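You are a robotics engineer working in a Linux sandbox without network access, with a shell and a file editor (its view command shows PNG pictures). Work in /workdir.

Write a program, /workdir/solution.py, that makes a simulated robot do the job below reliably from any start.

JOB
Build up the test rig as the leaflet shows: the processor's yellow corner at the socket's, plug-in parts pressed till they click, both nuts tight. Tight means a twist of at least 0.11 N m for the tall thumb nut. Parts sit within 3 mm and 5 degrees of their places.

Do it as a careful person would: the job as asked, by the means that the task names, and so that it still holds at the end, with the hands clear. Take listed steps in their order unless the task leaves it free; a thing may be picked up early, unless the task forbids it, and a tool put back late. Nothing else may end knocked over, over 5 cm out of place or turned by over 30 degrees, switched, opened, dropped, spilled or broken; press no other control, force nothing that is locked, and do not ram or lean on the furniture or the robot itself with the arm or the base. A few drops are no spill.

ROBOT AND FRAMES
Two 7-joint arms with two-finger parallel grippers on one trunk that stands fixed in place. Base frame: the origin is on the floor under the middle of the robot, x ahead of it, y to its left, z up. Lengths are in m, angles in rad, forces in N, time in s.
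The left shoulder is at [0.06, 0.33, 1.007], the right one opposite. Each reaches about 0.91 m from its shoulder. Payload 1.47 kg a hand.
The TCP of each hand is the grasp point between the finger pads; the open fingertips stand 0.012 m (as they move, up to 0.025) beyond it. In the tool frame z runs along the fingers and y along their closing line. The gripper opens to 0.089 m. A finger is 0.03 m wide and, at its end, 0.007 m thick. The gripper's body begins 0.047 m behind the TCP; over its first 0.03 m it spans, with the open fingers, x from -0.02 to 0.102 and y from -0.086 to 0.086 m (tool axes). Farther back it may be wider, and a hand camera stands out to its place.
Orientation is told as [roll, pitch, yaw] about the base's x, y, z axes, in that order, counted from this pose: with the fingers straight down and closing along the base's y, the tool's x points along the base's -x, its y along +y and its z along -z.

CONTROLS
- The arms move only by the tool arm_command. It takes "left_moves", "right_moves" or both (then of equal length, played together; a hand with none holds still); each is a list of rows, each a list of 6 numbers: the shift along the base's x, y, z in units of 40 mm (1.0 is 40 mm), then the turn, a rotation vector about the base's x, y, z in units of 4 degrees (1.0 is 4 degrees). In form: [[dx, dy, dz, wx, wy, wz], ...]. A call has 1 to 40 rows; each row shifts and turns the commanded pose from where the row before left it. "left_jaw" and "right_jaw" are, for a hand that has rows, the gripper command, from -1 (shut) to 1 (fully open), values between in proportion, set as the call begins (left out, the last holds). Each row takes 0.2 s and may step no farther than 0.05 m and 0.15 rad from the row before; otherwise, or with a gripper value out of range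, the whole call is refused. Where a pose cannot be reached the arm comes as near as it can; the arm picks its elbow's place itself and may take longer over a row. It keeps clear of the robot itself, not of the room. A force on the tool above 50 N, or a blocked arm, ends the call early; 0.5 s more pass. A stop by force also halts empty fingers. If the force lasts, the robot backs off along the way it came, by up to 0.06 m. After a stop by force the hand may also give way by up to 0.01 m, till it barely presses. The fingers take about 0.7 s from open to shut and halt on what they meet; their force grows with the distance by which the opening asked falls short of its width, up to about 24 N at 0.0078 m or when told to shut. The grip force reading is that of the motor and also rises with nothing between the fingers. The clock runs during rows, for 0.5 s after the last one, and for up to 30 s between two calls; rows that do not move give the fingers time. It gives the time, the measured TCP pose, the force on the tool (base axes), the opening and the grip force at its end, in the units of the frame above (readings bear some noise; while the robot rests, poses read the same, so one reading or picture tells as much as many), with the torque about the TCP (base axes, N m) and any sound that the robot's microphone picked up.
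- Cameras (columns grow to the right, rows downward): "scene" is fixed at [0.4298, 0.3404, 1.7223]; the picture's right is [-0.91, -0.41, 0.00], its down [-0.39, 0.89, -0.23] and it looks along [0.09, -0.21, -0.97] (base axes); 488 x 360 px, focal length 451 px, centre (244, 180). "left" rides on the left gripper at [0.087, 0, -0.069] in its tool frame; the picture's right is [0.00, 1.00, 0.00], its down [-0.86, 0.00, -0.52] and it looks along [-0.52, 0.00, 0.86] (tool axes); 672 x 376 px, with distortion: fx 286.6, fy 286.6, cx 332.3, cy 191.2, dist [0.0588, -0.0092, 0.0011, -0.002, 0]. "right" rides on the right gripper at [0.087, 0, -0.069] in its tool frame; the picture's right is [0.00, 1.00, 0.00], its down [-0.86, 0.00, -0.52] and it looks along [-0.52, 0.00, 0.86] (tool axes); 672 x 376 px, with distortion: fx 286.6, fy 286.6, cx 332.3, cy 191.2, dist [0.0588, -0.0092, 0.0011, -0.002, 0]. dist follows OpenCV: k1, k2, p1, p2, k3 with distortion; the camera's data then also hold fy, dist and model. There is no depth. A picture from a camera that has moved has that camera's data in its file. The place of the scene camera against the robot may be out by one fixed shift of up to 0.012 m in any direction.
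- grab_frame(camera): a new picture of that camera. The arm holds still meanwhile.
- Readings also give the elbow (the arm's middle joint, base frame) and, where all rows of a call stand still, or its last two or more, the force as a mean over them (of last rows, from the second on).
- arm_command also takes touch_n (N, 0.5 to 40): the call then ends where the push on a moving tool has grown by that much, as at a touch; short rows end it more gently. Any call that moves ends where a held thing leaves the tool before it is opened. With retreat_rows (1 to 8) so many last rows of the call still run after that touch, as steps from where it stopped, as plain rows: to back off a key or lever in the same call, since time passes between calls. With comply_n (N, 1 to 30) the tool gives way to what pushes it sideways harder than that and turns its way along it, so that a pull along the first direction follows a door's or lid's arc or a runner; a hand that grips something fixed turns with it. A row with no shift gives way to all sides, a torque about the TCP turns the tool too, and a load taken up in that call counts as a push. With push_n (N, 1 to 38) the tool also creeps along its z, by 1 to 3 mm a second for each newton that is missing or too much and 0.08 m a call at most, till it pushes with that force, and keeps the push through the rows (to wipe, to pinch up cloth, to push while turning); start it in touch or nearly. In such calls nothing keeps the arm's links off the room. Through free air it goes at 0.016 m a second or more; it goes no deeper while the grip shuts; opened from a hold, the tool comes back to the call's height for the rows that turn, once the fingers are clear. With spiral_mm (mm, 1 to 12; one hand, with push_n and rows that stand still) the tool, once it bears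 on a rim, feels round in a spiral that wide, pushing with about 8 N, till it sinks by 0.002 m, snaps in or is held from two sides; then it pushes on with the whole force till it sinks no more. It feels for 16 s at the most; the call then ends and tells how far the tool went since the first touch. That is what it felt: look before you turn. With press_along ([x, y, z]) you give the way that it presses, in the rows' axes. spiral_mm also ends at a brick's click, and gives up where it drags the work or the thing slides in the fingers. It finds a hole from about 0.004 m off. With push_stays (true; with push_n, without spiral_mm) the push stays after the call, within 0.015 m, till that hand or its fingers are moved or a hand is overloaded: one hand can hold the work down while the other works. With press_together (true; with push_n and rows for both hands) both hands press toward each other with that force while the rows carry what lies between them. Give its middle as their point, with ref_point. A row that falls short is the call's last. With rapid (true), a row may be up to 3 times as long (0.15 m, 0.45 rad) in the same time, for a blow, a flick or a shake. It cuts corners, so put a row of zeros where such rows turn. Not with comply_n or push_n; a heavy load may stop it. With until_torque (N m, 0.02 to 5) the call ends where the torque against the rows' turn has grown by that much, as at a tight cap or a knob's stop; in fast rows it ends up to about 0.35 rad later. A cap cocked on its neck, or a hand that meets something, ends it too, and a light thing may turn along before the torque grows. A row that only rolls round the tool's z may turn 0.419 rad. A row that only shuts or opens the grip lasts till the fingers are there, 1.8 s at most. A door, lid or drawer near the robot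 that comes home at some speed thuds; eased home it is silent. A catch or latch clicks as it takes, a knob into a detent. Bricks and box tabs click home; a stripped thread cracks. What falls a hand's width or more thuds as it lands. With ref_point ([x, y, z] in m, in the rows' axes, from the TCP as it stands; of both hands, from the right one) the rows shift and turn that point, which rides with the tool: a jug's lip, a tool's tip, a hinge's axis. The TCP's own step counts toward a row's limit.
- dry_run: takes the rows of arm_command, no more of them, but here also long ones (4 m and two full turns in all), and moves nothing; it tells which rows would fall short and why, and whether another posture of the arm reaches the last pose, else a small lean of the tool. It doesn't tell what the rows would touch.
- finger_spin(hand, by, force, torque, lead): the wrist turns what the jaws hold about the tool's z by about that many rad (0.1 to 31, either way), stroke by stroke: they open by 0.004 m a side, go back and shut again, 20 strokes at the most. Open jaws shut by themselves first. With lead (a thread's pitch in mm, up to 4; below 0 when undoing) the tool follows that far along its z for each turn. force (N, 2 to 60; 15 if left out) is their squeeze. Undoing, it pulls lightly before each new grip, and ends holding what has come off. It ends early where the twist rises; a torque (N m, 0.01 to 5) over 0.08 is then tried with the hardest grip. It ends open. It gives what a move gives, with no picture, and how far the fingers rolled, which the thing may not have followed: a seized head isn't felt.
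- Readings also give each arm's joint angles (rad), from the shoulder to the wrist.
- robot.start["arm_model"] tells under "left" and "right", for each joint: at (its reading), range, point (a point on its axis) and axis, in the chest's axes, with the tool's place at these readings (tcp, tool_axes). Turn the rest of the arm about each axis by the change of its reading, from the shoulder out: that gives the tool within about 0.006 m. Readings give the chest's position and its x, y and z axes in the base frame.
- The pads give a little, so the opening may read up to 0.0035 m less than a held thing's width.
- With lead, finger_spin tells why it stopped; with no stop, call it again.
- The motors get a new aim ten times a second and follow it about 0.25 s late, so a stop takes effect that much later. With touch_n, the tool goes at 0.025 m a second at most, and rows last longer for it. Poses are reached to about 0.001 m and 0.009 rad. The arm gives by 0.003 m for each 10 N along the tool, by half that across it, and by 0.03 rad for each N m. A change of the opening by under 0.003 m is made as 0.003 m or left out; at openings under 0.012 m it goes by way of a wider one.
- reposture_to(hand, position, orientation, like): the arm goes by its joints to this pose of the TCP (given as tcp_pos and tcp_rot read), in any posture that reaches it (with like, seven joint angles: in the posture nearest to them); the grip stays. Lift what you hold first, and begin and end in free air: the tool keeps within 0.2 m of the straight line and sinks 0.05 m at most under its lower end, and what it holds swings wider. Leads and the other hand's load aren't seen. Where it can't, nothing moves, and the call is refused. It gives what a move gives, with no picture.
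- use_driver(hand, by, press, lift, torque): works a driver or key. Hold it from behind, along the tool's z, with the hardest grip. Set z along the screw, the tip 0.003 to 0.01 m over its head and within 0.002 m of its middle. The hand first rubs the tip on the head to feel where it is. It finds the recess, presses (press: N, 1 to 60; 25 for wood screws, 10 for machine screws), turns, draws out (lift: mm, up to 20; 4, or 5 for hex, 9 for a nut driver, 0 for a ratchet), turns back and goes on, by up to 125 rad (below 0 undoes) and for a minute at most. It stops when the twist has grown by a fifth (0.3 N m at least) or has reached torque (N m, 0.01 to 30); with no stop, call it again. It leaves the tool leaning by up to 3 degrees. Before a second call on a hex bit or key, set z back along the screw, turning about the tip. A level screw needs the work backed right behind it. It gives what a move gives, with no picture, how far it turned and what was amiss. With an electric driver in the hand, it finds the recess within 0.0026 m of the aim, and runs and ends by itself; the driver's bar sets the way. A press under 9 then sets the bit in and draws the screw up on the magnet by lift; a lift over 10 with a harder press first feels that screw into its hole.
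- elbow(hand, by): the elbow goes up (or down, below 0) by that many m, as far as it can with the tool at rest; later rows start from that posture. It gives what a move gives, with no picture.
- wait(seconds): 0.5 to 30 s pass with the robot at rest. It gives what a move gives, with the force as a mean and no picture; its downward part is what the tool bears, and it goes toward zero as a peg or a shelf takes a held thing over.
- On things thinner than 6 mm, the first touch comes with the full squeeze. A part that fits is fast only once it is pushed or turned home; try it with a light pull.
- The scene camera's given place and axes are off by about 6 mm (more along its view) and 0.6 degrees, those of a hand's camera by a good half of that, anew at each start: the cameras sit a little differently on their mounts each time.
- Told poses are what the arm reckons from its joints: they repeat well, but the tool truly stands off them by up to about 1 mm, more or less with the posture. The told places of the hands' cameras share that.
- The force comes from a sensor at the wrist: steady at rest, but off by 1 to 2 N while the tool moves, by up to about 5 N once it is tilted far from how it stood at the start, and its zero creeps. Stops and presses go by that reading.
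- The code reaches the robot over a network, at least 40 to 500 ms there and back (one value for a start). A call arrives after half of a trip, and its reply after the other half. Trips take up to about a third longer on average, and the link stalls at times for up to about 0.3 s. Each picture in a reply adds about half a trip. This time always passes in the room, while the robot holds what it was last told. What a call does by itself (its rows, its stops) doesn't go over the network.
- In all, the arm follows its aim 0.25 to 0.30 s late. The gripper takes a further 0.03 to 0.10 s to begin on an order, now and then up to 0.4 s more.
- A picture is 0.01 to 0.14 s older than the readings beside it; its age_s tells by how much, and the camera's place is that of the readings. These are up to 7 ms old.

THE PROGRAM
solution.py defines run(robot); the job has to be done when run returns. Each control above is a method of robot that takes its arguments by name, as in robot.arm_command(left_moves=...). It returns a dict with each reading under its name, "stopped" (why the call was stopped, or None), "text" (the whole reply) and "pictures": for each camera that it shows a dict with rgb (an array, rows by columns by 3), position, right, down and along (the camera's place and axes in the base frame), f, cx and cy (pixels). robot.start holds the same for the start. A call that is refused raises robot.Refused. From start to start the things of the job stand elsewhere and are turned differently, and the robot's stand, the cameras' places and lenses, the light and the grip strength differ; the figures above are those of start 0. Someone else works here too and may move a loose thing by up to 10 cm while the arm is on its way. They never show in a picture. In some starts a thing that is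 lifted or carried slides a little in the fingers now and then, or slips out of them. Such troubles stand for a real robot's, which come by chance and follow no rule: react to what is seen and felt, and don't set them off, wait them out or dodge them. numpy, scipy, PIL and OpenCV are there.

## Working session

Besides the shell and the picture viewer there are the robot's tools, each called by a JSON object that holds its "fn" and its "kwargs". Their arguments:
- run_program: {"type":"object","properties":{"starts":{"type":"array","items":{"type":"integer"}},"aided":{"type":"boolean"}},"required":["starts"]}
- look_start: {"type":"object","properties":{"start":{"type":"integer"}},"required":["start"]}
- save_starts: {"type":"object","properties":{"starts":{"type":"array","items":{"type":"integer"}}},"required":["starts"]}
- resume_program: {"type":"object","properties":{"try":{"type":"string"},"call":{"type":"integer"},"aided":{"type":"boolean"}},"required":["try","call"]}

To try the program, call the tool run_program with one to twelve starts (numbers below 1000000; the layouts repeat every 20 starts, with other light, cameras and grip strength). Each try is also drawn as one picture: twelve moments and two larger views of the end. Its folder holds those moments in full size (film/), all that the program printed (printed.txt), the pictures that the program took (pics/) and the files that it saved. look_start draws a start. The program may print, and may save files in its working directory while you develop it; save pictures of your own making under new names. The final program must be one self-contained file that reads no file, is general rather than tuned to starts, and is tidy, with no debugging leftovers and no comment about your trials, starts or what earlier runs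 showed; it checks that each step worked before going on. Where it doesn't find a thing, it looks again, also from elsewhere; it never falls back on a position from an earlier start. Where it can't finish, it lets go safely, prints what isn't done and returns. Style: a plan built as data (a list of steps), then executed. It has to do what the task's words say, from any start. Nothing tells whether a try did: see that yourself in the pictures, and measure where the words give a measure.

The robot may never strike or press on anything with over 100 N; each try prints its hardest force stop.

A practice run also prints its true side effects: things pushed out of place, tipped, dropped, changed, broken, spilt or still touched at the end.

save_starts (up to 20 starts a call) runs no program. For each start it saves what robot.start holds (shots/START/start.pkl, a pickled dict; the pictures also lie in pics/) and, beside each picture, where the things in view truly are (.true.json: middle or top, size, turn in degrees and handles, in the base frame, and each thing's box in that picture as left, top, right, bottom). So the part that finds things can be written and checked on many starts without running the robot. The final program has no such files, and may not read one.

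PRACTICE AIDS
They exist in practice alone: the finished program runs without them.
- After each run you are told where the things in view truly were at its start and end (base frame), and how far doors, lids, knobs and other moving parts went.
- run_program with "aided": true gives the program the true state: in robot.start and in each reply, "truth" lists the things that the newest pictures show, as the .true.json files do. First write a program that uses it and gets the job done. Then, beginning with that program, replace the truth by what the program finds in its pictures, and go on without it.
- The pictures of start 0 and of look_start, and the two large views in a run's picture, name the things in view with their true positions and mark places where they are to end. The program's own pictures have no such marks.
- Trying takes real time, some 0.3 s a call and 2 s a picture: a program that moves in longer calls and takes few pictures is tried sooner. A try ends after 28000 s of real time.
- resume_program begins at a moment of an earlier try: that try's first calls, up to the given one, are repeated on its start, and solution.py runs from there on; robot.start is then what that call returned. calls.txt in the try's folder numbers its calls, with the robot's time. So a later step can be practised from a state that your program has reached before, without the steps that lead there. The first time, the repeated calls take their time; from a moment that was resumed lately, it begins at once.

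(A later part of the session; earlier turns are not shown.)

```bash
cd /workdir && cat src/c_shapes.py src/d_models.py
```

```text
# ---------------------------------------------------------------- shapes


class Prism:
    """A convex outline, listed anticlockwise, drawn out along x, y or z."""

    def __init__(self, outline, span, colour, axis=2):
        order = np.roll([0, 1, 2], axis + 1)
        outline = np.array(outline, float)
        count = len(outline)
        sides = np.roll(outline, -1, 0) - outline
        outward = np.c_[sides[:, 1], -sides[:, 0], np.zeros(count)] / np.hypot(*sides.T)[:, None]
        self.colour = np.array(colour, float)
        self.corners = np.vstack([np.c_[outline, np.full(count, end)] for end in span])[:, order]
        self.normals = np.vstack([outward, -UP, UP])[:, order]
        self.offsets = (self.normals @ self.corners.T).max(1)
        self.edges = []  # two corners and the two faces that meet there
        for k in range(count):
            after = (k + 1) % count
            self.edges += [(k, after, k, count), (k + count, after + count, k, count + 1),
                           (k, k + count, k, (k - 1) % count)]


def box(xs, ys, zs, colour):
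    return Prism([(xs[0], ys[0]), (xs[1], ys[0]), (xs[1], ys[1]), (xs[0], ys[1])], zs, colour)


def block(x, y, size_x, size_y, zs, colour):
    return box((x - size_x / 2, x + size_x / 2), (y - size_y / 2, y + size_y / 2), zs, colour)


def disc(a, b, diameter, span, colour, axis=2, sides=16):
    angles = (np.arange(sides) + 0.5) * 2 * np.pi / sides
    radius = diameter / (1 + np.cos(np.pi / sides))
    return Prism(np.c_[a + radius * np.cos(angles), b + radius * np.sin(angles)], span, colour, axis)


def rim(x, y, size_x, size_y, wall, zs, colour):
    return [prism for side in (-0.5, 0.5) for prism in (
        block(x + side * (size_x - wall), y, wall, size_y, zs, colour),
        block(x, y + side * (size_y - wall), size_x, wall, zs, colour))]


class Shape:
    """Prisms, with points strewn along their edges."""

    def __init__(self, prisms, spacing=1.5, shades=(), side_light=0.55):
        self.prisms = [*prisms, *shades]  # shades only darken; they have no edges
        self.side_light = side_light
        self.vertices = np.vstack([prism.corners for prism in prisms])
        self.low, self.high = self.vertices.min(0), self.vertices.max(0)
        self.middle = (self.low + self.high) / 2
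        self.corners = np.array([(x, y, z) for x in (self.low[0], self.high[0])
                                 for y in (self.low[1], self.high[1]) for z in (self.low[2], self.high[2])])
        samples = []
        for prism in prisms:
            for a, b, first, second in prism.edges:
                run = prism.corners[b] - prism.corners[a]
                count = int(length(run) / spacing + 0.7)
                samples += [(prism.corners[a] + run * (k + 0.5) / count, run / length(run),
                             prism.normals[first], prism.normals[second]) for k in range(count)]
        self.points, self.tangents, *self.faces = np.array(samples).transpose(1, 0, 2)


@dataclass(eq=False)
class Thing:
    name: str
    shape: Shape
    pose: np.ndarray = None
    on: object = None  # the thing or the arm that bears it; None for the table
    lost: bool = False
    in_tool: np.ndarray = None  # its pose in the frame of the tool that holds it

    @property
    def middle(self):
        return apply(self.pose, self.shape.middle)

    @property
    def vertices(self):
        return apply(self.pose, self.shape.vertices)


def on_table(shape, pose):
    """The pose at the height at which the shape touches the table."""
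    return raised(pose, TABLE_Z - apply(pose, shape.vertices)[:, 2].min())


# ---------------------------------------------------------------- models

FINGER_GREY = (45, 45, 45)


def finger_plate(half, end, ys):
    outline = [(end, 2.5 - half), (end, half - 2.5), (end - 2.5, half), (-40, half), (-40, -half), (end - 2.5, -half)]
    return Prism(outline, ys, FINGER_GREY, axis=1)


FINGER = Shape([finger_plate(15.8, 0.2, (2, 7)), finger_plate(15.1, -0.8, (0.2, 2)),
                Prism([(-8, -4.5), (-8, 4.5), (-11, 7.3), (-45, 7.3), (-45, -7.3), (-11, -4.5)], (7, 14), FINGER_GREY, axis=1)])
KNUCKLE = Shape([Prism([(3, -42), (3, -75), (48, -75), (19, -42), (11, -39)], (-15, 15), FINGER_GREY, axis=0)])


def finger_reach(opening):
    """How far the fingertips stand beyond the TCP."""
    return np.sqrt(50 ** 2 - (opening / 2 - 10.7) ** 2) - 24.9


def fingers(tool, opening):
    """Both fingers, then both knuckles."""
    return [Thing("finger", shape, tool @ turned(z=turn) @ at(0, opening / 2, finger_reach(opening)))
            for shape in (FINGER, KNUCKLE) for turn in (0, 180)]


BLACK, HOLE, WHITE, STEEL = (68, 70, 74), (15, 15, 18), (228, 226, 220), (165, 165, 167)
YELLOW, BRASS, PINK, POCKET = (230, 188, 68), (195, 158, 64), (178, 134, 148), (135, 98, 110)
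BOARD_TOP = 17.4


def slot(x, y, size_x, size_y, top, colour, inside):
    return [block(x, y, size_x, size_y, (BOARD_TOP, top), colour),
            block(x, y, size_x - 4.2, size_y - 4.2, (top, top + 0.1), inside)]


def seat_rim(x, y, size_x, size_y):
    return [*rim(x, y, size_x, size_y, 1.5, (BOARD_TOP, 22.3), (66, 66, 70)),
            block(x, y, size_x - 3, size_y - 3, (BOARD_TOP, 19.6), (80, 81, 86))]


def socket_corner(sx, sy):
    colour = YELLOW if (sx, sy) == (-1, 1) else WHITE
    return [block(-36 + 22.25 * sx, 12 + 18 * sy, 3.1, 11.6, (22.3, 25.6), colour),
            block(-36 + 18 * sx, 12 + 22.25 * sy, 11.6, 3.1, (22.3, 25.6), colour)]


SIGNS = [(-1, -1), (-1, 1), (1, -1), (1, 1)]
RIG = Shape([
    block(0, 0, 236, 210, (0, 6.7), (85, 89, 98)), block(0, 0, 220.4, 190, (16, BOARD_TOP), (60, 84, 68)),
    *[disc(105 * sx, 90 * sy, 5.1, (BOARD_TOP, 18.7), WHITE, sides=8) for sx, sy in SIGNS],
    block(-36, 12, 48.8, 48.8, (BOARD_TOP, 22.3), WHITE), block(-36, 12, 35.7, 35.7, (22.3, 22.4), (95, 85, 70)),
    *[prism for signs in SIGNS for prism in socket_corner(*signs)],
    *[prism for y in (-30, 54) for prism in (disc(-36, y, 8.5, (BOARD_TOP, 26.4), STEEL, sides=6),
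                                              disc(-36, y, 3.9, (26.4, 39), STEEL, sides=8))],
    *seat_rim(15, 12, 16.9, 53), *seat_rim(55, -22, 33.2, 33.2),
    *slot(99, 18, 8, 91.4, 27.9, WHITE, (130, 130, 120)), *slot(60, 54, 8, 28, 27.9, WHITE, (130, 130, 120)),
    *slot(66, -73, 8, 26.4, 25.9, BLACK, HOLE),
    *slot(-30, -62, 139.8, 8, 25.9, BLACK, HOLE), *slot(-30, -84, 139.8, 8, 25.9, BLACK, HOLE),
    *slot(-96, 72, 9, 16.4, 26.8, BLACK, HOLE), *slot(-96, 38, 10.8, 14.4, 26.8, (195, 82, 80), (80, 18, 18)),
    *slot(-96, 3, 9, 22.4, 26.8, (126, 88, 162), (45, 20, 65)),
    *slot(-96, -36, 9, 19.4, 26.8, (75, 115, 205), (20, 35, 80)),
    *[block(x, 87, 17.1, 15, (BOARD_TOP, 30.5), (170, 170, 175)) for x in range(-61, 12, 24)],
    *[disc(31, y, 4.8, (BOARD_TOP, 23.7), (122, 122, 126), sides=8) for y in range(7, 71, 9)]], 2.5, side_light=0.33)

HOLDER = Shape([block(0, 0, 289.2, 159, (0, 8), PINK), *[block(*pocket, (8, 14.2), POCKET) for pocket in (
    (-120.3, 43, 10.6, 19.2), (-120.3, -37, 12.2, 17.3), (-70.3, 43, 10.7, 25.2), (-70.3, -37, 10.7, 22.3),
    (-20.1, 0, 10.1, 142.7), (21.9, 0, 10.1, 142.7), (68.1, -47, 10.1, 29.3), (68.1, 38, 10.1, 30.9),
    (120, 6, 10.1, 94.5))]], 2.5, side_light=0.45)
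TRAY = Shape([box((-36.5, 37), (-103, 27.2), (0, 8), PINK), block(0, 0, 36.5, 36.5, (8, 18), PINK)], 2.5, side_light=0.4)

EASEL = Shape([Prism([(0, -3), (278, 157), (0, 200)], (-214, 214), WHITE, axis=1)], 10)
LEAFLET_FOOT = Shape([block(23, 0, 76, 420, (0, 65), (205, 205, 205)), *[  # its lowest row of pictures, seen from above
    block(23, y, 48, 52, (65, 66), (grey, grey, grey)) for y, grey in ((152, 115), (50, 115), (-50, 65), (-150, 50))]], 10)

LONG_SINK = Shape([block(0, 0, 11.8, 48.2, (0, 3.6), BRASS),
                   *[block(0, 3.9 * k, 11.8, 1.4, (3.6, 18), BRASS) for k in range(-6, 7)]],
                  shades=[block(0, 0, 2, 46, (3.6, 14), (40, 28, 8))], side_light=0.45)
SQUARE_SINK = Shape([block(0, 0, 28, 28, (0, 2.8), (35, 75, 145)),
                     *[block(x, y, 1.8, 1.8, (2.8, 14.8), (70, 135, 225))
                       for x in np.linspace(-13.15, 13.15, 8) for y in np.linspace(-13.15, 13.15, 8)]], 2.0, side_light=0.3)
PROCESSOR = Shape([block(0, 0, 40.3, 40.3, (0, 2.5), (55, 85, 64)), block(0, 0, 35.4, 35.4, (2.5, 4.6), (175, 175, 175)),
                   Prism([(-17.1, 17.1), (-17.1, 5.2), (-5.2, 17.1)], (4.6, 4.7), YELLOW)])
COOLER = Shape([block(0, 0, 19.3, 103.5, (0, 2.8), (215, 215, 215)), block(0, 0, 55, 55, (0, 20), (155, 155, 158)),
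                *[disc(0, y, 6.6, (2.8, 2.9), (80, 80, 80), sides=12) for y in (-42, 42)],
                *rim(0, 0, 55.2, 55.2, 2.2, (20, 23.7), (65, 65, 70))])
NUT = Shape([disc(0, 0, 12.7, (0, 22.7), (200, 120, 42)), disc(0, 0, 17.8, (22.7, 32.7), (190, 148, 58)),
             disc(0, 0, 5.1, (32.7, 32.8), (25, 15, 5), sides=8)], 1.2)
FAN = Shape([Prism([(25, -22.2), (25, 22.2), (22.2, 25), (-22.2, 25), (-25, 22.2), (-25, -22.2), (-22.2, -25), (22.2, -25)],
                   (0, 11.5), (64, 63, 64)),
             disc(0, 0, 20.1, (11.5, 11.6), (195, 120, 82)), disc(0, 0, 16, (11.5, 11.65), (66, 65, 68)),
             *[disc(20.2 * sx, 20.2 * sy, 2.7, (11.5, 11.6), HOLE, sides=8) for sx, sy in SIGNS]],
            shades=[disc(0, 0, 44, (11.5, 11.55), (115, 62, 34))])
MEMORY = Shape([block(0, 0, 1.4, 133, (0, 8), (40, 40, 40)), block(0, 0, 5.7, 132.4, (7.2, 34), (195, 45, 45)),
                *[block(0, 58.3 - 6 * k, 6.6, 3.1, (22.4, 34.1), (84, 70, 72)) for k in range(5)]])
BEEPER = Shape([block(0, 0, 2.5, 10, (0, 8), (30, 30, 30)), disc(0, 0, 13.2, (8, 21.3), (57, 57, 61)),
                disc(0, 0, 2.1, (21.3, 21.4), WHITE, sides=8)], 1.2)
STARTER = Shape([block(0, 0, 4, 7.5, (0, 8), (30, 30, 30)), block(0, 0, 13.9, 13.9, (8, 19.4), (222, 212, 207)),
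                 disc(0, 0, 9.5, (19.4, 22.3), (228, 82, 78))], 1.2)
DISPLAY = Shape([block(0, 0, 2.5, 16, (0, 8), (30, 30, 30)), block(0, 0, 1.7, 25.6, (7.5, 34.6), (106, 70, 145)),
                 box((-4.9, -0.8), (-9.7, 9.7), (14.3, 29.4), (55, 60, 62))], 1.2)
CLOCK = Shape([block(0, 0, 2.5, 13, (0, 8), (30, 30, 30)), block(0, 0, 1.7, 23.7, (7.3, 35.4), (80, 100, 180)),
               disc(0, 22, 19.4, (-5, -1.7), (205, 175, 182), axis=0)], 1.2)
GRAPHICS = Shape([block(0, 0, 1.6, 85, (0, 8), (70, 70, 75)), box((-0.8, 0.8), (-74.6, 61.9), (7.7, 64.2), (72, 70, 74)),
                  box((-11.9, 3.1), (61.7, 62.4), (8.4, 69.3), STEEL), box((-4.8, -0.8), (-65.4, 47.8), (14, 59.7), (175, 177, 182)),
                  box((-11.8, -4.8), (-67.5, 49.8), (11.1, 59.9), (80, 82, 92)),
                  disc(-10.9, 35.7, 42.6, (-11.9, -11.8), (30, 30, 32), axis=0),
                  disc(-10.9, 35.7, 15.5, (-12, -11.8), (80, 160, 100), axis=0)], 2.0)
NETWORK = Shape([block(0, 0, 1.6, 21.5, (0, 9), (68, 108, 76)), box((-0.8, 0.8), (-36, 25.9), (8.2, 52.2), (68, 108, 76)),
                 box((-12.9, 3.3), (25.9, 26.5), (8.6, 59.9), STEEL), box((-12.8, -0.8), (8, 25.9), (22.5, 37.6), STEEL),
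                 box((-1.9, -0.8), (-18.4, -4.1), (21.9, 35.2), (55, 55, 58))])
FLASH = Shape([block(0, 0, 1.4, 20, (0, 7), (30, 30, 30)), block(0, 0, 4.6, 21.5, (7, 80), (222, 122, 48)),
               block(-2.35, 0, 0.1, 15.7, (20.5, 72.1), (50, 50, 55))])
```

```bash
cd /workdir && cat src/e_vision.py src/f_search.py src/g_plan.py
```

```text
# ---------------------------------------------------------------- vision

TABLE_GREY = 160.0  # pictures are scaled so that the bare table has this value
SHADED_TABLE = (138.0, 138.0, 138.0)
DIM_BRIGHTNESS = (np.eye(3) - 0.5 / 3).astype(np.float32)  # shadows change brightness more than hue


class View:
    """One picture, with its lens and the camera's pose."""

    def __init__(self, picture, tool, opening, mount, balance):
        self.tool, self.pose, self.fingers = tool, tool @ mount, fingers(tool, opening)
        self.image = picture["rgb"].astype(np.float32) * np.float32(balance)
        self.unhidden = None
        self.size = np.array(self.image.shape[1::-1])
        self.focal = picture["f"]
        self.lens = np.array([[self.focal, 0, picture["cx"]], [0, picture.get("fy", self.focal), picture["cy"]], [0, 0, 1]])
        self.distortion = np.array(picture.get("dist", np.zeros(5)), float)

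    def project(self, points):
        """Pixels of points; those that are far outside the picture get -1000."""
        x, y, z = np.moveaxis(apply(inverse(self.pose), points), -1, 0)
        outside = (z < 10) | (np.hypot(x, y) > 1.6 * z)
        z = np.where(outside, 1e6, z)
        x, y = x / z, y / z
        k1, k2, p1, p2, _ = self.distortion
        r2 = x * x + y * y
        radial = 1 + r2 * (k1 + k2 * r2)
        flat = np.stack([x * radial + 2 * p1 * x * y + p2 * (r2 + 2 * x * x),
                         y * radial + 2 * p2 * x * y + p1 * (r2 + 2 * y * y)], -1)
        return np.where(outside[..., None], -1000, flat * self.lens.diagonal()[:2] + self.lens[:2, 2])

    def inside(self, pixels, margin=0):
        return ((pixels >= margin) & (pixels <= self.size - 1 - margin)).all(-1)

    def shows(self, pixels):
        """Which pixels are in the picture and not hidden by the fingers."""
        if self.unhidden is None:
            coarse = np.stack(np.meshgrid(*[np.arange(1.5, size, 4) for size in self.size]), -1)
            self.unhidden = cv2.erode(np.float32(self.render(coarse, self.fingers)[2] < 0), np.ones((5, 5)))
        return cv2.remap(self.unhidden, np.float32((pixels - 1.5) / 4), None, cv2.INTER_LINEAR) > 0.99

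    def sample(self, pixels):
        return cv2.remap(self.image, pixels.astype(np.float32), None, cv2.INTER_LINEAR,
                         borderMode=cv2.BORDER_REPLICATE)

    def render(self, pixels, things):
        """Colour, depth and index of the thing that each pixel should show (-1 for the table)."""
        layout = pixels.shape[:-1]
        flat = cv2.undistortPoints(pixels.reshape(-1, 1, 2).astype(float), self.lens, self.distortion)[:, 0]
        rays = np.c_[flat, np.ones(len(flat))]
        colour = np.tile(SHADED_TABLE, (len(rays), 1))
        depth, owner = np.full(len(rays), 1e4), np.full(len(rays), -1)
        for index, thing in enumerate(things):
            to_camera = inverse(self.pose) @ thing.pose
            near = self._covered(flat, apply(to_camera, thing.shape.corners))
            if not len(near):
                continue
            eye, near_flat = inverse(to_camera)[:3, 3], flat[near]
            for prism in thing.shape.prisms:
                tried = near[self._covered(near_flat, apply(to_camera, prism.corners))]
                if not len(tried):
                    continue
                slope = rays[tried] @ (to_camera[:3, :3] @ prism.normals.T) + 1e-12
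                reach = (prism.offsets - prism.normals @ eye) / slope
                entries = np.where(slope < 0, reach, -np.inf)
                entry = entries.max(1)
                hit = (entry > 0) & (entry < np.where(slope > 0, reach, np.inf).min(1)) & (entry < depth[tried])
                light = np.interp(prism.normals @ thing.pose[2, :3], (0, 1), (thing.shape.side_light, 1))
                colour[tried[hit]] = light[entries[hit].argmax(1), None] * prism.colour
                depth[tried[hit]], owner[tried[hit]] = entry[hit], index
        return colour.reshape(*layout, 3), depth.reshape(layout), owner.reshape(layout)

    @staticmethod
    def _covered(flat, corners):
        if corners[:, 2].min() < 1:
            return np.arange(len(flat) if corners[:, 2].max() > 1 else 0)
        seen = corners[:, :2] / corners[:, 2:]
        (left, top), (right, bottom) = seen.min(0), seen.max(0)
        return np.flatnonzero((flat[:, 0] >= left) & (flat[:, 0] <= right) & (flat[:, 1] >= top) & (flat[:, 1] <= bottom))


class Edges:
    """A thing's visible edge points in one view, and how well each matches at shifts across its edge."""

    PROFILE = np.arange(-4.75, 5, 0.5)  # pixels across an edge
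    BLUR = np.exp(-0.5 * (np.arange(-2, 2.1, 0.5) / 0.85) ** 2)

    def __init__(self, view, thing, others, reach):
        shape, scene = thing.shape, [thing, *others, *view.fingers]
        to_eye = apply(inverse(thing.pose), view.pose[:3, 3]) - shape.points
        points = apply(thing.pose, shape.points)
        pixels = view.project(points)
        along = view.project(apply(thing.pose, shape.points + 0.1 * shape.tangents)) - pixels
        depths = apply(inverse(view.pose), points)[:, 2]
        facing = np.maximum(*[(to_eye * normals).sum(1) for normals in shape.faces]) > 0
        chosen = np.flatnonzero(facing & view.inside(pixels, 6) & (np.hypot(*along.T) * depths > 0.025 * view.focal))
        self.view, self.points = view, points[:0]
        if len(chosen):
            chosen = chosen[view.render(pixels[chosen], scene)[1] > depths[chosen] - 0.3]
        if not len(chosen):
            return
        pixels, along = pixels[chosen], along[chosen] / np.hypot(*along[chosen].T)[:, None]
        across = along[:, ::-1] * (1, -1)
        drawn, _, owner = view.render(pixels[:, None] + across[:, None] * self.PROFILE[:, None], scene)
        middle = len(self.PROFILE) // 2
        clear = (np.linalg.norm(drawn[:, middle] - drawn[:, middle - 1], axis=1) > 18) & (owner <= len(others)).all(1)
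        self.chosen, self.points, self.pixels, self.across = chosen[clear], points[chosen[clear]], pixels[clear], across[clear]
        if len(self.points):
            self._match(drawn[clear], along[clear], reach)

    def _match(self, drawn, along, reach):
        windows = np.lib.stride_tricks.sliding_window_view
        expected = windows(drawn @ DIM_BRIGHTNESS, len(self.BLUR), 1) @ (self.BLUR / self.BLUR.sum())
        expected -= expected.mean(1, keepdims=True)
        width, steps = expected.shape[1], int(2 * reach) + 1
        offsets = (np.arange(width + 2 * steps) - (width - 1) / 2 - steps) * 0.5
        line = self.pixels[:, None] + self.across[:, None] * offsets[:, None]
        seen = np.mean([self.view.sample(line + k * along[:, None]) for k in (-1, 0, 1)], 0) @ DIM_BRIGHTNESS
        seen = windows(seen, width, 1)
        seen = seen - seen.mean(-1, keepdims=True)
        energy = (expected ** 2).sum((1, 2))[:, None]
        self.scores = np.einsum("nskw,nwk->ns", seen, expected) / np.sqrt(
            energy * ((seen ** 2).sum((2, 3)) + 0.03 * energy + 3 * width * 1.2 ** 2))
        self.shifts = np.arange(-steps, steps + 1) * 0.5
        before, here, after = self.scores[:, :-2], self.scores[:, 1:-1], self.scores[:, 2:]
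        self.strengths = np.where((here > before) & (here >= after), np.clip((here - 0.5) / 0.4, 0, 1) ** 2, 0)
        self.peaks = self.shifts[1:-1] + 0.25 * (after - before) / np.maximum(2 * here - before - after, 1e-6)

    def travel(self, motion):
        """How many pixels across their edges a motion takes the points."""
        return ((self.view.project(apply(motion, self.points)) - self.pixels) * self.across).sum(-1)

    def pull(self, moved, width):
        """For each point, the way left to the matching peaks near it, and their weight."""
        ways = self.peaks - moved[:, None]
        weights = self.strengths * np.exp(-0.5 * (ways / width) ** 2)
        total = weights.sum(1) + 1e-9
        return (weights * ways).sum(1) / total, total / (total + 0.15) * weights.max(1) ** 0.25


@dataclass
class Fit:
    motion: np.ndarray  # takes the things to where they are seen
    change: np.ndarray  # the same as a twist of the frame that the fit went by
    information: np.ndarray  # on that twist
    quality: float  # how well the edges in view match, 0 to 1
    count: int  # how many edge points are in view

    def move(self, things):
        for thing in things:
            thing.pose = self.motion @ thing.pose


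def moved(things, motion):
    return [Thing(thing.name, thing.shape, motion @ thing.pose) for thing in things]


def fit(things, views, others, spread, about=None, reaches=(6, 3, 2)):
    """Moves a rigid group onto its edges in the views, with six spreads (mm, degrees) as the prior.

    The spreads are counted in the frame `about`, by default the base's axes at the first thing's middle.
    """
    about = at(*things[0].middle) if about is None else about
    prior = np.diag(1 / (np.array(spread) * (1, 1, 1, DEG, DEG, DEG)) ** 2)
    nudges = np.diag([0.01] * 3 + [1e-4] * 3)
    six, information = np.zeros(6), np.zeros((6, 6))
    for reach in reaches:
        drawn_at = about @ twist(six)
        group = moved(things, drawn_at @ inverse(about))
        sets = [Edges(view, thing, [other for other in (*group, *others) if other is not thing], reach)
                for view in views for thing in group]
        sets = [edges for edges in sets if len(edges.points)]
        if not sets:
            return Fit(np.eye(4), np.zeros(6), np.zeros((6, 6)), 0.0, 0)

        def travels(change):
            return [edges.travel(about @ twist(change) @ inverse(drawn_at)) for edges in sets]

        jacobian = np.array([np.concatenate(travels(six + nudge)) / nudge.max() for nudge in nudges]).T
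        for width in np.geomspace(0.6 * reach, 0.6, 8):
            ways, weights = np.hstack([edges.pull(gone, width) for edges, gone in zip(sets, travels(six))])
            weights /= 0.8 ** 2 * max(1, len(weights) / 300)
            information = jacobian.T * weights @ jacobian
            six = six + np.linalg.solve(information + prior, jacobian.T @ (weights * ways) - prior @ six)
    matches = np.concatenate([(edges.scores * (np.abs(edges.shifts - gone[:, None]) < 0.8)).max(1)
                              for edges, gone in zip(sets, travels(six))])
    quality = float(np.clip((matches - 0.3) / 0.5, 0, 1).mean())
    return Fit(about @ twist(six) @ inverse(about), six, information, quality, len(matches))


# ---------------------------------------------------------------- searching the table

CELL = 2.0
AREA = np.array([(160.0, -460.0), (960.0, 560.0)])
CELLS = np.stack(np.meshgrid(*[np.arange(*AREA[:, k], CELL) for k in (0, 1)], indexing="ij"), -1)


def contrast(colours):
    """How colours differ from the table's, in brightness and in two kinds of hue."""
    logs = np.log((colours + 25) / (TABLE_GREY + 25))
    return (logs @ np.array([(0.2, 0.2, 0.2), (1.4, -1.4, 0), (0.6, 0.6, -1.2)]).T).astype(np.float32)


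def mosaic(views, height):
    """The contrast seen from straight above at one height over the table, and where anything was seen."""
    points = np.dstack([CELLS, np.full(CELLS.shape[:2], TABLE_Z + height)])
    total, weights = np.zeros(points.shape, np.float32), np.zeros(points.shape[:2], np.float32)
    for view in views:
        pixels = view.project(points)
        rays = view.pose[:3, 3] - points
        distances = np.linalg.norm(rays, axis=2)
        weight = (rays[..., 2] / distances) ** 14 * (300 / distances) ** 2 * view.shows(pixels)
        total += weight[..., None] * contrast(view.sample(pixels))
        weights += weight
    return total / (weights[..., None] + 1e-12), weights > 1e-4


def top_view(things):
    """The contrast that things show from above, round the base's origin, and which cells they and their border cover."""
    outlines = [(apply(thing.pose, prism.corners), prism.colour) for thing in things for prism in thing.shape.prisms]
    half = int(max(np.hypot(*corners[:, :2].T).max() for corners, _ in outlines) / CELL) + 5
    canvas = np.full((4 * (2 * half + 1),) * 2 + (4,), (*SHADED_TABLE, 0), np.float32)
    for corners, colour in sorted(outlines, key=lambda outline: outline[0][:, 2].max()):
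        pixels = np.round((corners[:, 1::-1] / CELL + half + 0.5) * 4 - 0.5).astype(np.int32)
        cv2.fillConvexPoly(canvas, cv2.convexHull(pixels), (*colour, 1))
    canvas = cv2.resize(canvas, (2 * half + 1,) * 2, interpolation=cv2.INTER_AREA)
    return contrast(canvas[..., :3]), cv2.dilate(np.float32(canvas[..., 3] > 0.2), np.ones((7, 7)))


def sharpened(contrasts):
    """Contrasts with their grain smoothed and the broad shadows and glare taken out."""
    contrasts = cv2.GaussianBlur(contrasts, (0, 0), 0.8)
    contrasts[..., 0] = 1.5 * (contrasts[..., 0] - 0.75 * cv2.GaussianBlur(contrasts[..., 0], (0, 0), 6))
    return contrasts


def sightings(things, views, yaws, count, allowed=True):
    """The best matches for a group of things that is given about the base's origin, as (match, pose of that origin)."""
    corners = apply(things[0].pose, things[0].shape.corners)
    seen = sharpened(mosaic(views, 0.6 * corners[:, 2].max())[0])
    energy = (seen ** 2).sum(2)
    best, best_yaw = np.full(energy.shape, -1.0), np.zeros(energy.shape)
    for yaw in yaws:
        drawn, cover = top_view(moved(things, at(yaw=yaw)))
        drawn = sharpened(drawn) * cover[..., None]
        shared = sum(cv2.filter2D(seen[..., k], -1, drawn[..., k], borderType=cv2.BORDER_CONSTANT) for k in range(3))
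        match = 2 * shared / (cv2.filter2D(energy, -1, cover, borderType=cv2.BORDER_CONSTANT) + (drawn ** 2).sum())
        best_yaw[match > best] = yaw
        best = np.maximum(best, match)
    best, found = np.where(allowed, best, -1), []
    for _ in range(count):
        cell = np.unravel_index(best.argmax(), best.shape)
        found.append((best[cell], at(*CELLS[cell], TABLE_Z, best_yaw[cell])))
        best[np.linalg.norm(CELLS - CELLS[cell], axis=2) < 0.3 * CELL * len(cover)] = -1
    return found


def best_views(views, place, count=2):
    """The views that show a place nearest and most nearly from above."""
    def worth(view):
        ray = view.pose[:3, 3] - place
        return ray[2] / length(ray) ** 2 * view.shows(view.project(place[None, None])).item()

    return [view for view in sorted(views, key=worth, reverse=True)[:count] if worth(view) > 0]


def search(things, views, others, allowed=True):
    """Where on the table a group given about the base's origin is seen, and how surely (0 to 1)."""
    results = [(0.0, None)]
    steps = int(np.clip(np.hypot(*things[0].vertices[:, :2].T).max(), 18, 60))
    for match, origin in sightings(things, views, np.arange(steps) * 360 / steps, 4, allowed):
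        if match > max(0.25, max(result[0] for result in results)):
            group = moved(things, origin)
            seen = fit(group, best_views(views, group[0].middle), others, (6, 6, 0.01, 0.01, 0.01, 6), reaches=(7, 4, 2))
            results.append((match * seen.quality, seen.motion @ origin))
    return max(results, key=lambda result: result[0])


# ---------------------------------------------------------------- the plan


@dataclass
class Hold:
    """Two faces to close on. In `frame` they lie across y and span x to either side and z from floor to top."""
    frame: np.ndarray
    width: float
    half: float
    floor: float
    top: float


def holds(turns, width, half, floor, top, x=0.0, y=0.0):
    return [Hold(at(x, y, 0, turn), width, half, floor, top) for turn in turns]


@dataclass
class Step:
    """One part of the leaflet: where it is kept, how it is held, where it goes and how it is fixed there."""
    name: str
    shape: Shape
    store: str  # "table", "tray" or "holder"
    stored: np.ndarray  # its pose there
    holds: list
    seat: np.ndarray  # in the rig's frame
    fixing: str  # "lay", "drop", "screw" or "plug"
    lead_in: float  # the height over the seat at which it meets its rim, stud or slot
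    period: int = 360  # it fits as well when turned by this many degrees


PLAN = [
    Step("long heat sink", LONG_SINK, "table", turned(y=90),
         holds([0], 48.2, 5.9, 4, 18) + holds([90], 11.8, 24, 5, 18), at(15, 12, 20.5), "plug", 2.3, 180),
    Step("square heat sink", SQUARE_SINK, "table", at(), holds([0, 90], 28, 14, 5, 14.8), at(55, -22, 20.5), "plug", 2.3, 90),
    Step("processor", PROCESSOR, "tray", at(0, 0, 18), holds([0, 90], 40.3, 20, -0.6, 4.6), at(-36, 12, 22.4), "drop", 5),
    Step("cooler", COOLER, "table", at(), holds([90], 55, 27, 10, 23.7), at(-36, 12, 27.4), "lay", 11.6, 180),
    Step("first thumb nut", NUT, "tray", at(-20.3, -50.8, 8), holds([0, 45, 90, 135], 17.8, 4, 23.5, 32.7),
         at(-36, 54, 30.6), "screw", 8.4, 45),
    Step("second thumb nut", NUT, "tray", at(18, -86.9, 8), holds([0, 45, 90, 135], 17.8, 4, 23.5, 32.7),
         at(-36, -30, 30.6), "screw", 8.4, 45),
    Step("fan", FAN, "table", at(), holds([0, 90], 50, 22, 4.8, 11.5), at(-36, 12, 48), "plug", 3.1, 90),
    Step("first memory module", MEMORY, "holder", at(21.9, 0, 8), holds([90], 5.7, 30, 14, 34),
         at(-30, -62, 20.9, 90), "plug", 5),
    Step("second memory module", MEMORY, "holder", at(-20.1, 0, 8), holds([90], 5.7, 30, 14, 34),
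         at(-30, -84, 20.9, 90), "plug", 5),
    Step("clock module", CLOCK, "holder", at(-70.2, -37, 8), holds([90], 5.2, 8, 12, 32, x=-1.8),
         at(-96, -36, 20.8), "plug", 6),
    Step("code display", DISPLAY, "holder", at(-70.2, 43, 8), holds([90], 5.8, 9.7, 13, 29.4, x=-2.05),
         at(-96, 3, 20.8), "plug", 6),
    Step("start module", STARTER, "holder", at(-120.2, -37, 8), holds([0, 90], 13.9, 7, 9.5, 19.4),
         at(-96, 38, 20.8), "plug", 6),
    Step("beeper", BEEPER, "holder", at(-120.2, 43, 8), holds([0, 90], 13.2, 3, 9.5, 21.3),
         at(-96, 72, 20.8), "plug", 6),
    Step("graphics card", GRAPHICS, "holder", at(120, 6, 8), holds([90], 12.6, 30, 35, 60, x=-5.5, y=-2),
         at(99, 18, 21), "plug", 6.9),
    Step("network card", NETWORK, "holder", at(68.1, 38, 8), holds([90], 2.7, 12, 20, 50, x=-0.55, y=-10),
         at(60, 54, 21), "plug", 6.9),
    Step("flash drive", FLASH, "holder", at(68.1, -47, 8), holds([90], 4.6, 10.7, 55, 80),
         at(66, -73, 20.9), "plug", 5),
]
```

```bash
cd /workdir && cat src/h_grasp.py src/i_bench.py
```

```text
# ---------------------------------------------------------------- grasps and routes

CARRY_Z = TABLE_Z + 110  # nothing on the table is as high as this
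LEANS = (-25.5, 50.5)
HAND_BODY = Shape([box((-20, 102), (-86, 86), (-77, -47), FINGER_GREY),
                   box((-45, 110), (-70, 70), (-260, -77), FINGER_GREY)], 20)


def distance(points, thing, limit):
    """About how far the nearest of some points is from a thing, if that is under the limit."""
    shape, points = thing.shape, apply(inverse(thing.pose), points)
    points = points[((points > shape.low - limit) & (points < shape.high + limit)).all(1)]
    if not len(points):
        return limit
    return min(limit, *[(points @ prism.normals.T - prism.offsets).max(1).min() for prism in shape.prisms])


def clearance(tool, opening, obstacles, limit=6.0):
    """How far the hand is from the obstacles, up to the limit; its body has to keep clear of the table, too."""
    pieces = [*fingers(tool, opening), Thing("hand", HAND_BODY, tool)]
    vertices = np.vstack([piece.vertices for piece in pieces])
    points = np.vstack([apply(thing.pose, thing.shape.points) for thing in obstacles])
    points = points[points[:, 2] > vertices[:, 2].min() - limit]
    return min(*[distance(points, piece, limit) for piece in pieces], *[distance(vertices, thing, limit) for thing in obstacles],
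               pieces[-1].vertices[:, 2].min() - TABLE_Z - 3)


def roomiest_opening(tool, width, spares, obstacles):
    """The opening round a held width that leaves the fingers most room on both sides, and that room."""
    closed = clearance(tool, width, obstacles)
    return max((min(closed, spare, clearance(tool, width + 2 * spare, obstacles)), width + 2 * spare)
               for spare in spares)[::-1]


def support(shape, pose):
    """The plane just over the table on which a shape lies, in its own frame, as (normal, level)."""
    return pose[2, :3], (shape.vertices @ pose[2, :3]).min() + 1.2


def best_grip(hold, tip, planes):
    """Slides fingers that point as `tip` does till they cover the hold well and stay over the planes.

    Returns the tool's pose in the part's frame and the area that a pad covers.
    """
    outline = apply(tip, FINGER.prisms[0].corners * (1, 0, 1))
    across = np.linspace(-hold.half, hold.half, 21)
    face = np.array([(x, 0, z) for x in across for z in np.linspace(hold.floor, hold.top, 21)])
    seen = apply(inverse(tip) @ hold.frame, face)
    sides, depths = (grid.ravel() for grid in np.meshgrid(np.arange(-20, 20.5), np.arange(-15, 15, 0.25)))
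    allowed = depths < seen[:, 2].min() + 30
    for normal, level in planes:
        allowed &= (outline @ normal).min() + sides * (normal @ tip[:3, 0]) + depths * (normal @ tip[:3, 2]) > level - 0.25
    sides, depths = sides[allowed], depths[allowed]
    if not len(sides):
        return None, 0.0
    covered = (np.abs(seen[:, 0] - sides[:, None]) < 14.5) & (seen[:, 2] < depths[:, None] - 0.8)
    areas = covered.mean(1) * 2 * hold.half * (hold.top - hold.floor)
    off_centre = np.abs(covered @ face[:, 0]) / np.maximum(covered.sum(1), 1)
    best = np.argmax(np.sqrt(areas) - 0.4 * off_centre - 0.03 * np.abs(sides) + 0.02 * depths)
    return tip @ at(sides[best], 0, depths[best] - finger_reach(hold.width)), areas[best]


def carried(tool, things=()):
    """The tool's pose raised till the fingers and what they hold pass over everything."""
    lowest = min(thing.vertices[:, 2].min() for thing in (*fingers(tool, 20), Thing("hand", HAND_BODY, tool), *things))
    return raised(tool, max(0, CARRY_Z - lowest))


@dataclass
class Route:
    """One way to take a part and put it somewhere."""
    cost: float
    arm: Arm
    hold: Hold
    grip: np.ndarray  # the tool in the part's frame
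    target: np.ndarray  # where the part is let go, in the base frame
    opening: float  # to take it
    release: float  # to let go of it
    seat: np.ndarray = None  # the part's seat in the rig's frame, if the route leads there


def pointings(part, step):
    """The ways in which fingers can come at a part as it lies, as (hold, the fingertips' pose in the part's frame)."""
    for hold in step.holds:
        for flip in (0, 180):
            for angle in range(-180, 180, 5):
                tip = hold.frame @ tool_pose((0, 0, (hold.floor + hold.top) / 2), flip, angle)
                if workable(part.pose @ tip):
                    yield hold, tip


def workable(tool):
    return abs(tool[2, 1]) < 0.3 and LEANS[0] < lean_of(tool) < LEANS[1]


def best_route(part, step, arms, obstacles, targets):
    """The cheapest route, or None.

    `targets(hold, tip)` gives the plane that the fingers have to stay over, and a list of (cost, pose of the part).
    """
    options = []
    for hold, tip in pointings(part, step):
        plane, poses = targets(hold, tip)
        poses = [(cost + (lean_of(part.pose @ tip) ** 2 + lean_of(pose @ tip) ** 2) / 400, pose)
                 for cost, pose in poses if workable(pose @ tip)]
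        if poses:
            options.append((sorted(poses, key=lambda entry: entry[0]), hold, tip, plane))
    best = Route(np.inf, *[None] * 6)
    for poses, hold, tip, plane in sorted(options, key=lambda option: option[0][0][0]):
        if poses[0][0] > best.cost:
            break
        resting = [support(part.shape, part.pose)] if part.on is None else []
        grip, area = best_grip(hold, tip, [plane, *resting])
        if area < 25:
            continue
        taking = {arm: strain(arm, part.pose, grip, part) for arm in arms}
        if min(taking.values()) == np.inf:
            continue
        opening, room = roomiest_opening(part.pose @ grip, hold.width, (7, 4, 2.5), obstacles)
        if room < 1.2:
            continue
        for cost, pose in poses:
            cost += 100 / area + 1.5 / room
            if cost > best.cost:
                break
            effort, arm = min(((taking[arm] + strain(arm, pose, grip, part), arm) for arm in arms), key=lambda entry: entry[0])
            if cost + effort < best.cost:
                release, spare = roomiest_opening(pose @ grip, hold.width, (4, 2.5, 1.5), obstacles)
                if spare > 0.5 and cost + effort + 0.5 / spare < best.cost:
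                    best = Route(cost + effort + 0.5 / spare, arm, hold, grip, pose, opening, release)
    return best if best.arm else None


def strain(arm, pose, grip, part):
    """How awkward it is for an arm to hold a part at a pose and to lift it from there."""
    tool = pose @ grip
    margins = []
    for goal in (tool, raised(carried(tool, [Thing(part.name, part.shape, pose)]), 10)):
        angles = arm.kinematics.posture(goal)
        if angles is None:
            return np.inf
        margins.append(arm.kinematics.margin(angles))
    return 0.06 / (min(margins) + 0.05) + max(0, -tool[1, 3] * arm.outward) / 400


def to_seat(step, rig):
    height = step.lead_in if step.fixing in ("drop", "screw") else 0
    poses = [(0.0, rig.pose @ step.seat @ at(0, 0, height, yaw)) for yaw in range(0, 360, step.period)]

    def targets(hold, tip):
        upright_only = step.fixing in ("drop", "screw") and abs(lean_of(tip)) > 1
        return (UP, hold.floor), [] if upright_only else poses

    return targets


def to_table(shape, resting, spots):
    """Onto free spots, let go so little tilted that the part falls into the given resting attitude."""
    def targets(hold, tip):
        lean = lean_of(resting @ tip)
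        tilt = np.clip(np.clip(lean, LEANS[0] + 0.5, LEANS[1] - 0.5) - lean, -20, 20)
        attitude = resting @ frame(axes=rotation(tip[:3, 1] * tilt * DEG))
        middle = apply(attitude, shape.middle)
        return support(shape, attitude), [
            (cost + abs(tilt) / 10, on_table(shape, at(*spot, 0, yaw) @ shifted(attitude, -middle)))
            for cost, spot in spots for yaw in range(0, 360, 45)]

    return targets


# ---------------------------------------------------------------- what is where

FIRST_LOOKS = ((500, 50), (350, 50), (650, 50), (500, 250))  # where the rig is looked for
GRID = np.array([(x, y, 0) for x in range(-150, 151, 10) for y in range(-140, 141, 10)], float)


def outlook(arm, place):
    """A pose from which the arm's camera looks down on a place on the table."""
    way = np.r_[place, TABLE_Z] - arm.kinematics.shoulder
    for nearer in (0, 0.1, 0.2, 0.3):
        for lean in (31, 15, 0, -15):
            tool = tool_pose((0, 0, 0), 180 + np.arctan2(way[1], way[0]) / DEG / 2, lean)
            camera = tool @ CAMERA_MOUNT
            tool = shifted(tool, np.r_[place - nearer * way[:2], TABLE_Z] - 400 * camera[:3, 2] - camera[:3, 3])
            if arm.kinematics.posture(tool) is not None:
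                return tool
    raise Trouble("a place on the table cannot be looked at")


def levelled(thing):
    """The pose in which a thing would lie flat on the table."""
    up = thing.pose[2, :3]
    axis = np.round(up / np.abs(up).max() / 1.999)
    pose = thing.pose @ frame(axes=rotation(np.cross(axis, up)))
    return on_table(thing.shape, shifted(pose, thing.middle - apply(pose, thing.shape.middle)))


def calibrate(arm, rig, views, with_fingers):
    """Finds how a camera sits on its hand, from views of the rig and, once that is roughly known, of its fingers."""
    reaches = (3, 2) if with_fingers else (16, 8, 4, 2)
    on_rig, on_fingers = [], []
    for view in views:
        view.pose, whole_hand = view.tool @ arm.mount, view.fingers
        on_rig.append(fit([rig], [view], [], (6, 6, 6, 1, 1, 2), rig.pose, reaches))
        view.fingers = whole_hand[2:]
        on_fingers.append(fit(whole_hand[:2], [view], [rig], (2, 2, 2, 0.3, 0.3, 0.3), view.tool, (5, 3, 2)))
        view.fingers = whole_hand
    if min(seen.quality for seen in on_rig) < 0.5:
        raise Trouble("the rig is not where it was seen")

    def misfit(seen, motion, about):
        weights = np.linalg.cholesky(seen.information + 1e-6 * np.eye(6)).T
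        return weights @ (untwist(inverse(about) @ motion @ about) - seen.change)

    def residuals(unknown):
        mount, (x, y, z, yaw), slack = arm.mount @ twist(unknown[:6]), unknown[6:10], unknown[10:].reshape(-1, 6)
        rig_motion = rig.pose @ at(x, y, z, yaw) @ inverse(rig.pose)
        terms = [unknown[:6] / (5, 5, 5, 0.01, 0.01, 0.01), [z / 0.5], *slack / (0.15, 0.15, 0.15, 1e-3, 1e-3, 1e-3)]
        for view, rig_seen, fingers_seen, error in zip(views, on_rig, on_fingers, slack):
            terms.append(misfit(rig_seen, view.pose @ inverse(view.tool @ twist(error) @ mount) @ rig_motion, rig.pose))
            if with_fingers:
                terms.append(np.arcsinh(0.3 * misfit(fingers_seen, view.pose @ inverse(view.tool @ mount), view.tool)))
        return np.concatenate(terms)

    unknown = least_squares(residuals, np.zeros(10 + 6 * len(views)), x_scale="jac").x
    arm.mount = arm.mount @ twist(unknown[:6])
    rig.pose = rig.pose @ at(*unknown[6:8], 0, unknown[9])


class Bench:
    """Both arms, and the things on the table as they were last seen."""

    def __init__(self, robot):
        self.link = Link(robot)
        self.arms = [Arm(self.link, side) for side in ("left", "right")]
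        self.rig, *pads = [Thing(name, shape, at(z=TABLE_Z), lost=True)
                           for name, shape in (("rig", RIG), ("tray", TRAY), ("holder", HOLDER))]
        stores = {pad.name: pad for pad in pads}
        self.parts = {}
        for step in PLAN:
            store = stores.get(step.store)
            pose = store.pose @ step.stored if store else on_table(step.shape, step.stored)
            self.parts[step.name] = Thing(step.name, step.shape, pose, store, lost=not store)
        self.things = [self.rig, *pads, *self.parts.values()]
        self.easel = None
        self.overviews = []

    def base_of(self, thing):
        return self.base_of(thing.on) if isinstance(thing.on, Thing) else thing

    def group(self, base):
        return [thing for thing in self.things if self.base_of(thing) is base and (thing is base or not thing.lost)]

    def besides(self, *things):
        return [thing for thing in self.things if thing not in things and not (thing.lost or self.base_of(thing).lost)]

    def held_by(self, arm):
        return [thing for thing in self.things if thing.on is arm]

    # ------------------------------------------------------------ getting about

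    def rise(self, arm, extra=0.0):
        height = carried(arm.pose, self.in_hand(arm))[2, 3] - arm.pose[2, 3] + extra
        if height > 8:
            arm.move(raised(arm.pose, height))

    def in_hand(self, arm):
        """What an arm holds, with its pose brought up to date."""
        held = self.held_by(arm)
        for thing in held:
            thing.pose = arm.pose @ thing.in_tool
        return held

    def park(self, arm):
        if length(gap(arm.pose, arm.parking)[0]) > 30:
            self.rise(arm)
            arm.swing_to(arm.parking)

    def travel(self, arm, goal):
        """Goes to a high pose, over everything, with the other arm out of the way."""
        for other in self.arms:
            if other is not arm:
                self.park(other)
        self.rise(arm)
        sag = arm.sag(goal)
        if sag > 8 and arm.kinematics.posture(raised(goal, sag)) is not None:
            self.rise(arm, sag)
            arm.swing_to(raised(goal, sag))
            arm.move(goal)
        else:
            arm.swing_to(goal)

    def look(self, arm):
        self.in_hand(arm)
        return arm.look()

    # ------------------------------------------------------------ finding things

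    def overview(self, arm, places):
        views = []
        for place in places:
            self.travel(arm, outlook(arm, np.array(place, float)))
            if arm.opening > 30 and not self.held_by(arm):
                arm.grip(20)
            views.append(self.look(arm))
        return views

    def survey(self):
        x, y = self.rig.middle[:2]
        self.overviews = [view for arm in self.arms
                          for view in self.overview(arm, [(x + ahead, y + 130 * arm.outward) for ahead in (-110, 110)])]

    def find(self, base, views, within=np.inf):
        """Searches views for a thing that lies on the table, with all that it bears."""
        group, others = self.group(base), self.besides(*self.group(base))
        origin = at(*base.middle[:2], TABLE_Z)
        allowed = np.linalg.norm(CELLS - base.middle[:2], axis=2) < within
        score, found = search(moved(group, inverse(origin)), views, others, allowed)
        if score > 0.15:
            for thing in group:
                thing.pose = found @ inverse(origin) @ thing.pose
            base.lost = False
        return not base.lost

    def find_again(self, base):
        """Looks round the place where a thing was, then over the whole table."""
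        place = base.middle[:2]
        arm = min(self.arms, key=lambda arm: length(place - arm.kinematics.shoulder[:2]))
        if place.any() and self.find(base, self.overview(arm, [place - (80, 0), place + (40, 0)]), 180):
            return
        self.survey()
        if not self.find(base, self.overviews):
            raise Trouble(f"the {base.name} cannot be found")

    def get_bearings(self):
        """Finds the rig, calibrates both cameras over it and finds everything else."""
        left = self.arms[0]
        for place in FIRST_LOOKS:
            view, = self.overview(left, [place])
            left.even_out(view, GRID + (*place, TABLE_Z), 80)
            if self.find(self.rig, [view]):
                break
        else:
            raise Trouble("the rig cannot be found")
        border = GRID[(np.abs(GRID) > (130, 115, 1)).any(1)]
        for arm in self.arms:
            view, = self.overview(arm, [self.rig.middle[:2]])
            arm.even_out(view, apply(self.rig.pose, border), 55)
            views = []
            for yaw, opening in ((90, FULL_OPENING), (180, 60), (-90, 30)):
                poses = [tool_pose(apply(self.rig.pose, (-back, 0, 145)), yaw) for back in (0, 40, 80)]
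                for pose in [pose for pose in poses if arm.kinematics.posture(pose) is not None][:1]:
                    self.travel(arm, pose)
                    arm.grip(opening)
                    views.append(self.look(arm))
            for with_fingers in (False, True):
                calibrate(arm, self.rig, views, with_fingers)
        self.survey()
        behind = np.linalg.norm(CELLS - self.rig.middle[:2] - (250, 0), axis=2) < 120
        (_, foot), = sightings([Thing("leaflet", LEAFLET_FOOT, at())], self.overviews, range(-8, 9, 2), 1, behind)
        self.easel = Thing("easel", EASEL, foot)
        for thing in self.things:
            if thing.lost:
                self.find(thing, self.overviews)

    def track(self, base, view, wide=False):
        """Refines the pose of a thing that lies on the table, with all that it bears."""
        group = self.group(base)
        Fit(levelled(base) @ inverse(base.pose), *[None] * 4).move(group)
        large = len(group) > 1 or base is self.rig
        spread = (4, 4, 0.7, 0.15, 0.15, 2) if large else (4, 4, 0.3, 0.01, 0.01, 5)
        seen = fit(group, [view], self.besides(*group), spread, reaches=(12, 5, 2) if wide else (5, 2))
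        if seen.quality < 0.3:
            base.lost = True
            raise Trouble(f"the {base.name} is not where it was")
        seen.move(group)

    def free_spots(self):
        """Bare places on the table, as (cost, place)."""
        seen, covered = mosaic(self.overviews, 0)
        bare = np.uint8(covered & (np.abs(sharpened(seen)) < (0.06, 0.08, 0.08)).all(-1))
        for thing in (*self.besides(), self.easel):
            corners = (thing.vertices[:, :2] - AREA[0]) / CELL
            cv2.fillConvexPoly(bare, cv2.convexHull(np.int32(corners[:, ::-1])), 0)
        room = cv2.distanceTransform(np.pad(bare, 1), cv2.DIST_L2, 5)[1:-1, 1:-1] * CELL
        costs = np.where(room > 32, 40 / (room + 1) + np.linalg.norm(CELLS - (480, 0), axis=2) / 200, np.inf)
        spots = []
        while len(spots) < 6 and costs.min() < np.inf:
            cell = np.unravel_index(costs.argmin(), costs.shape)
            spots.append((costs[cell], CELLS[cell]))
            costs[np.linalg.norm(CELLS - CELLS[cell], axis=2) < 60] = np.inf
        return spots
```

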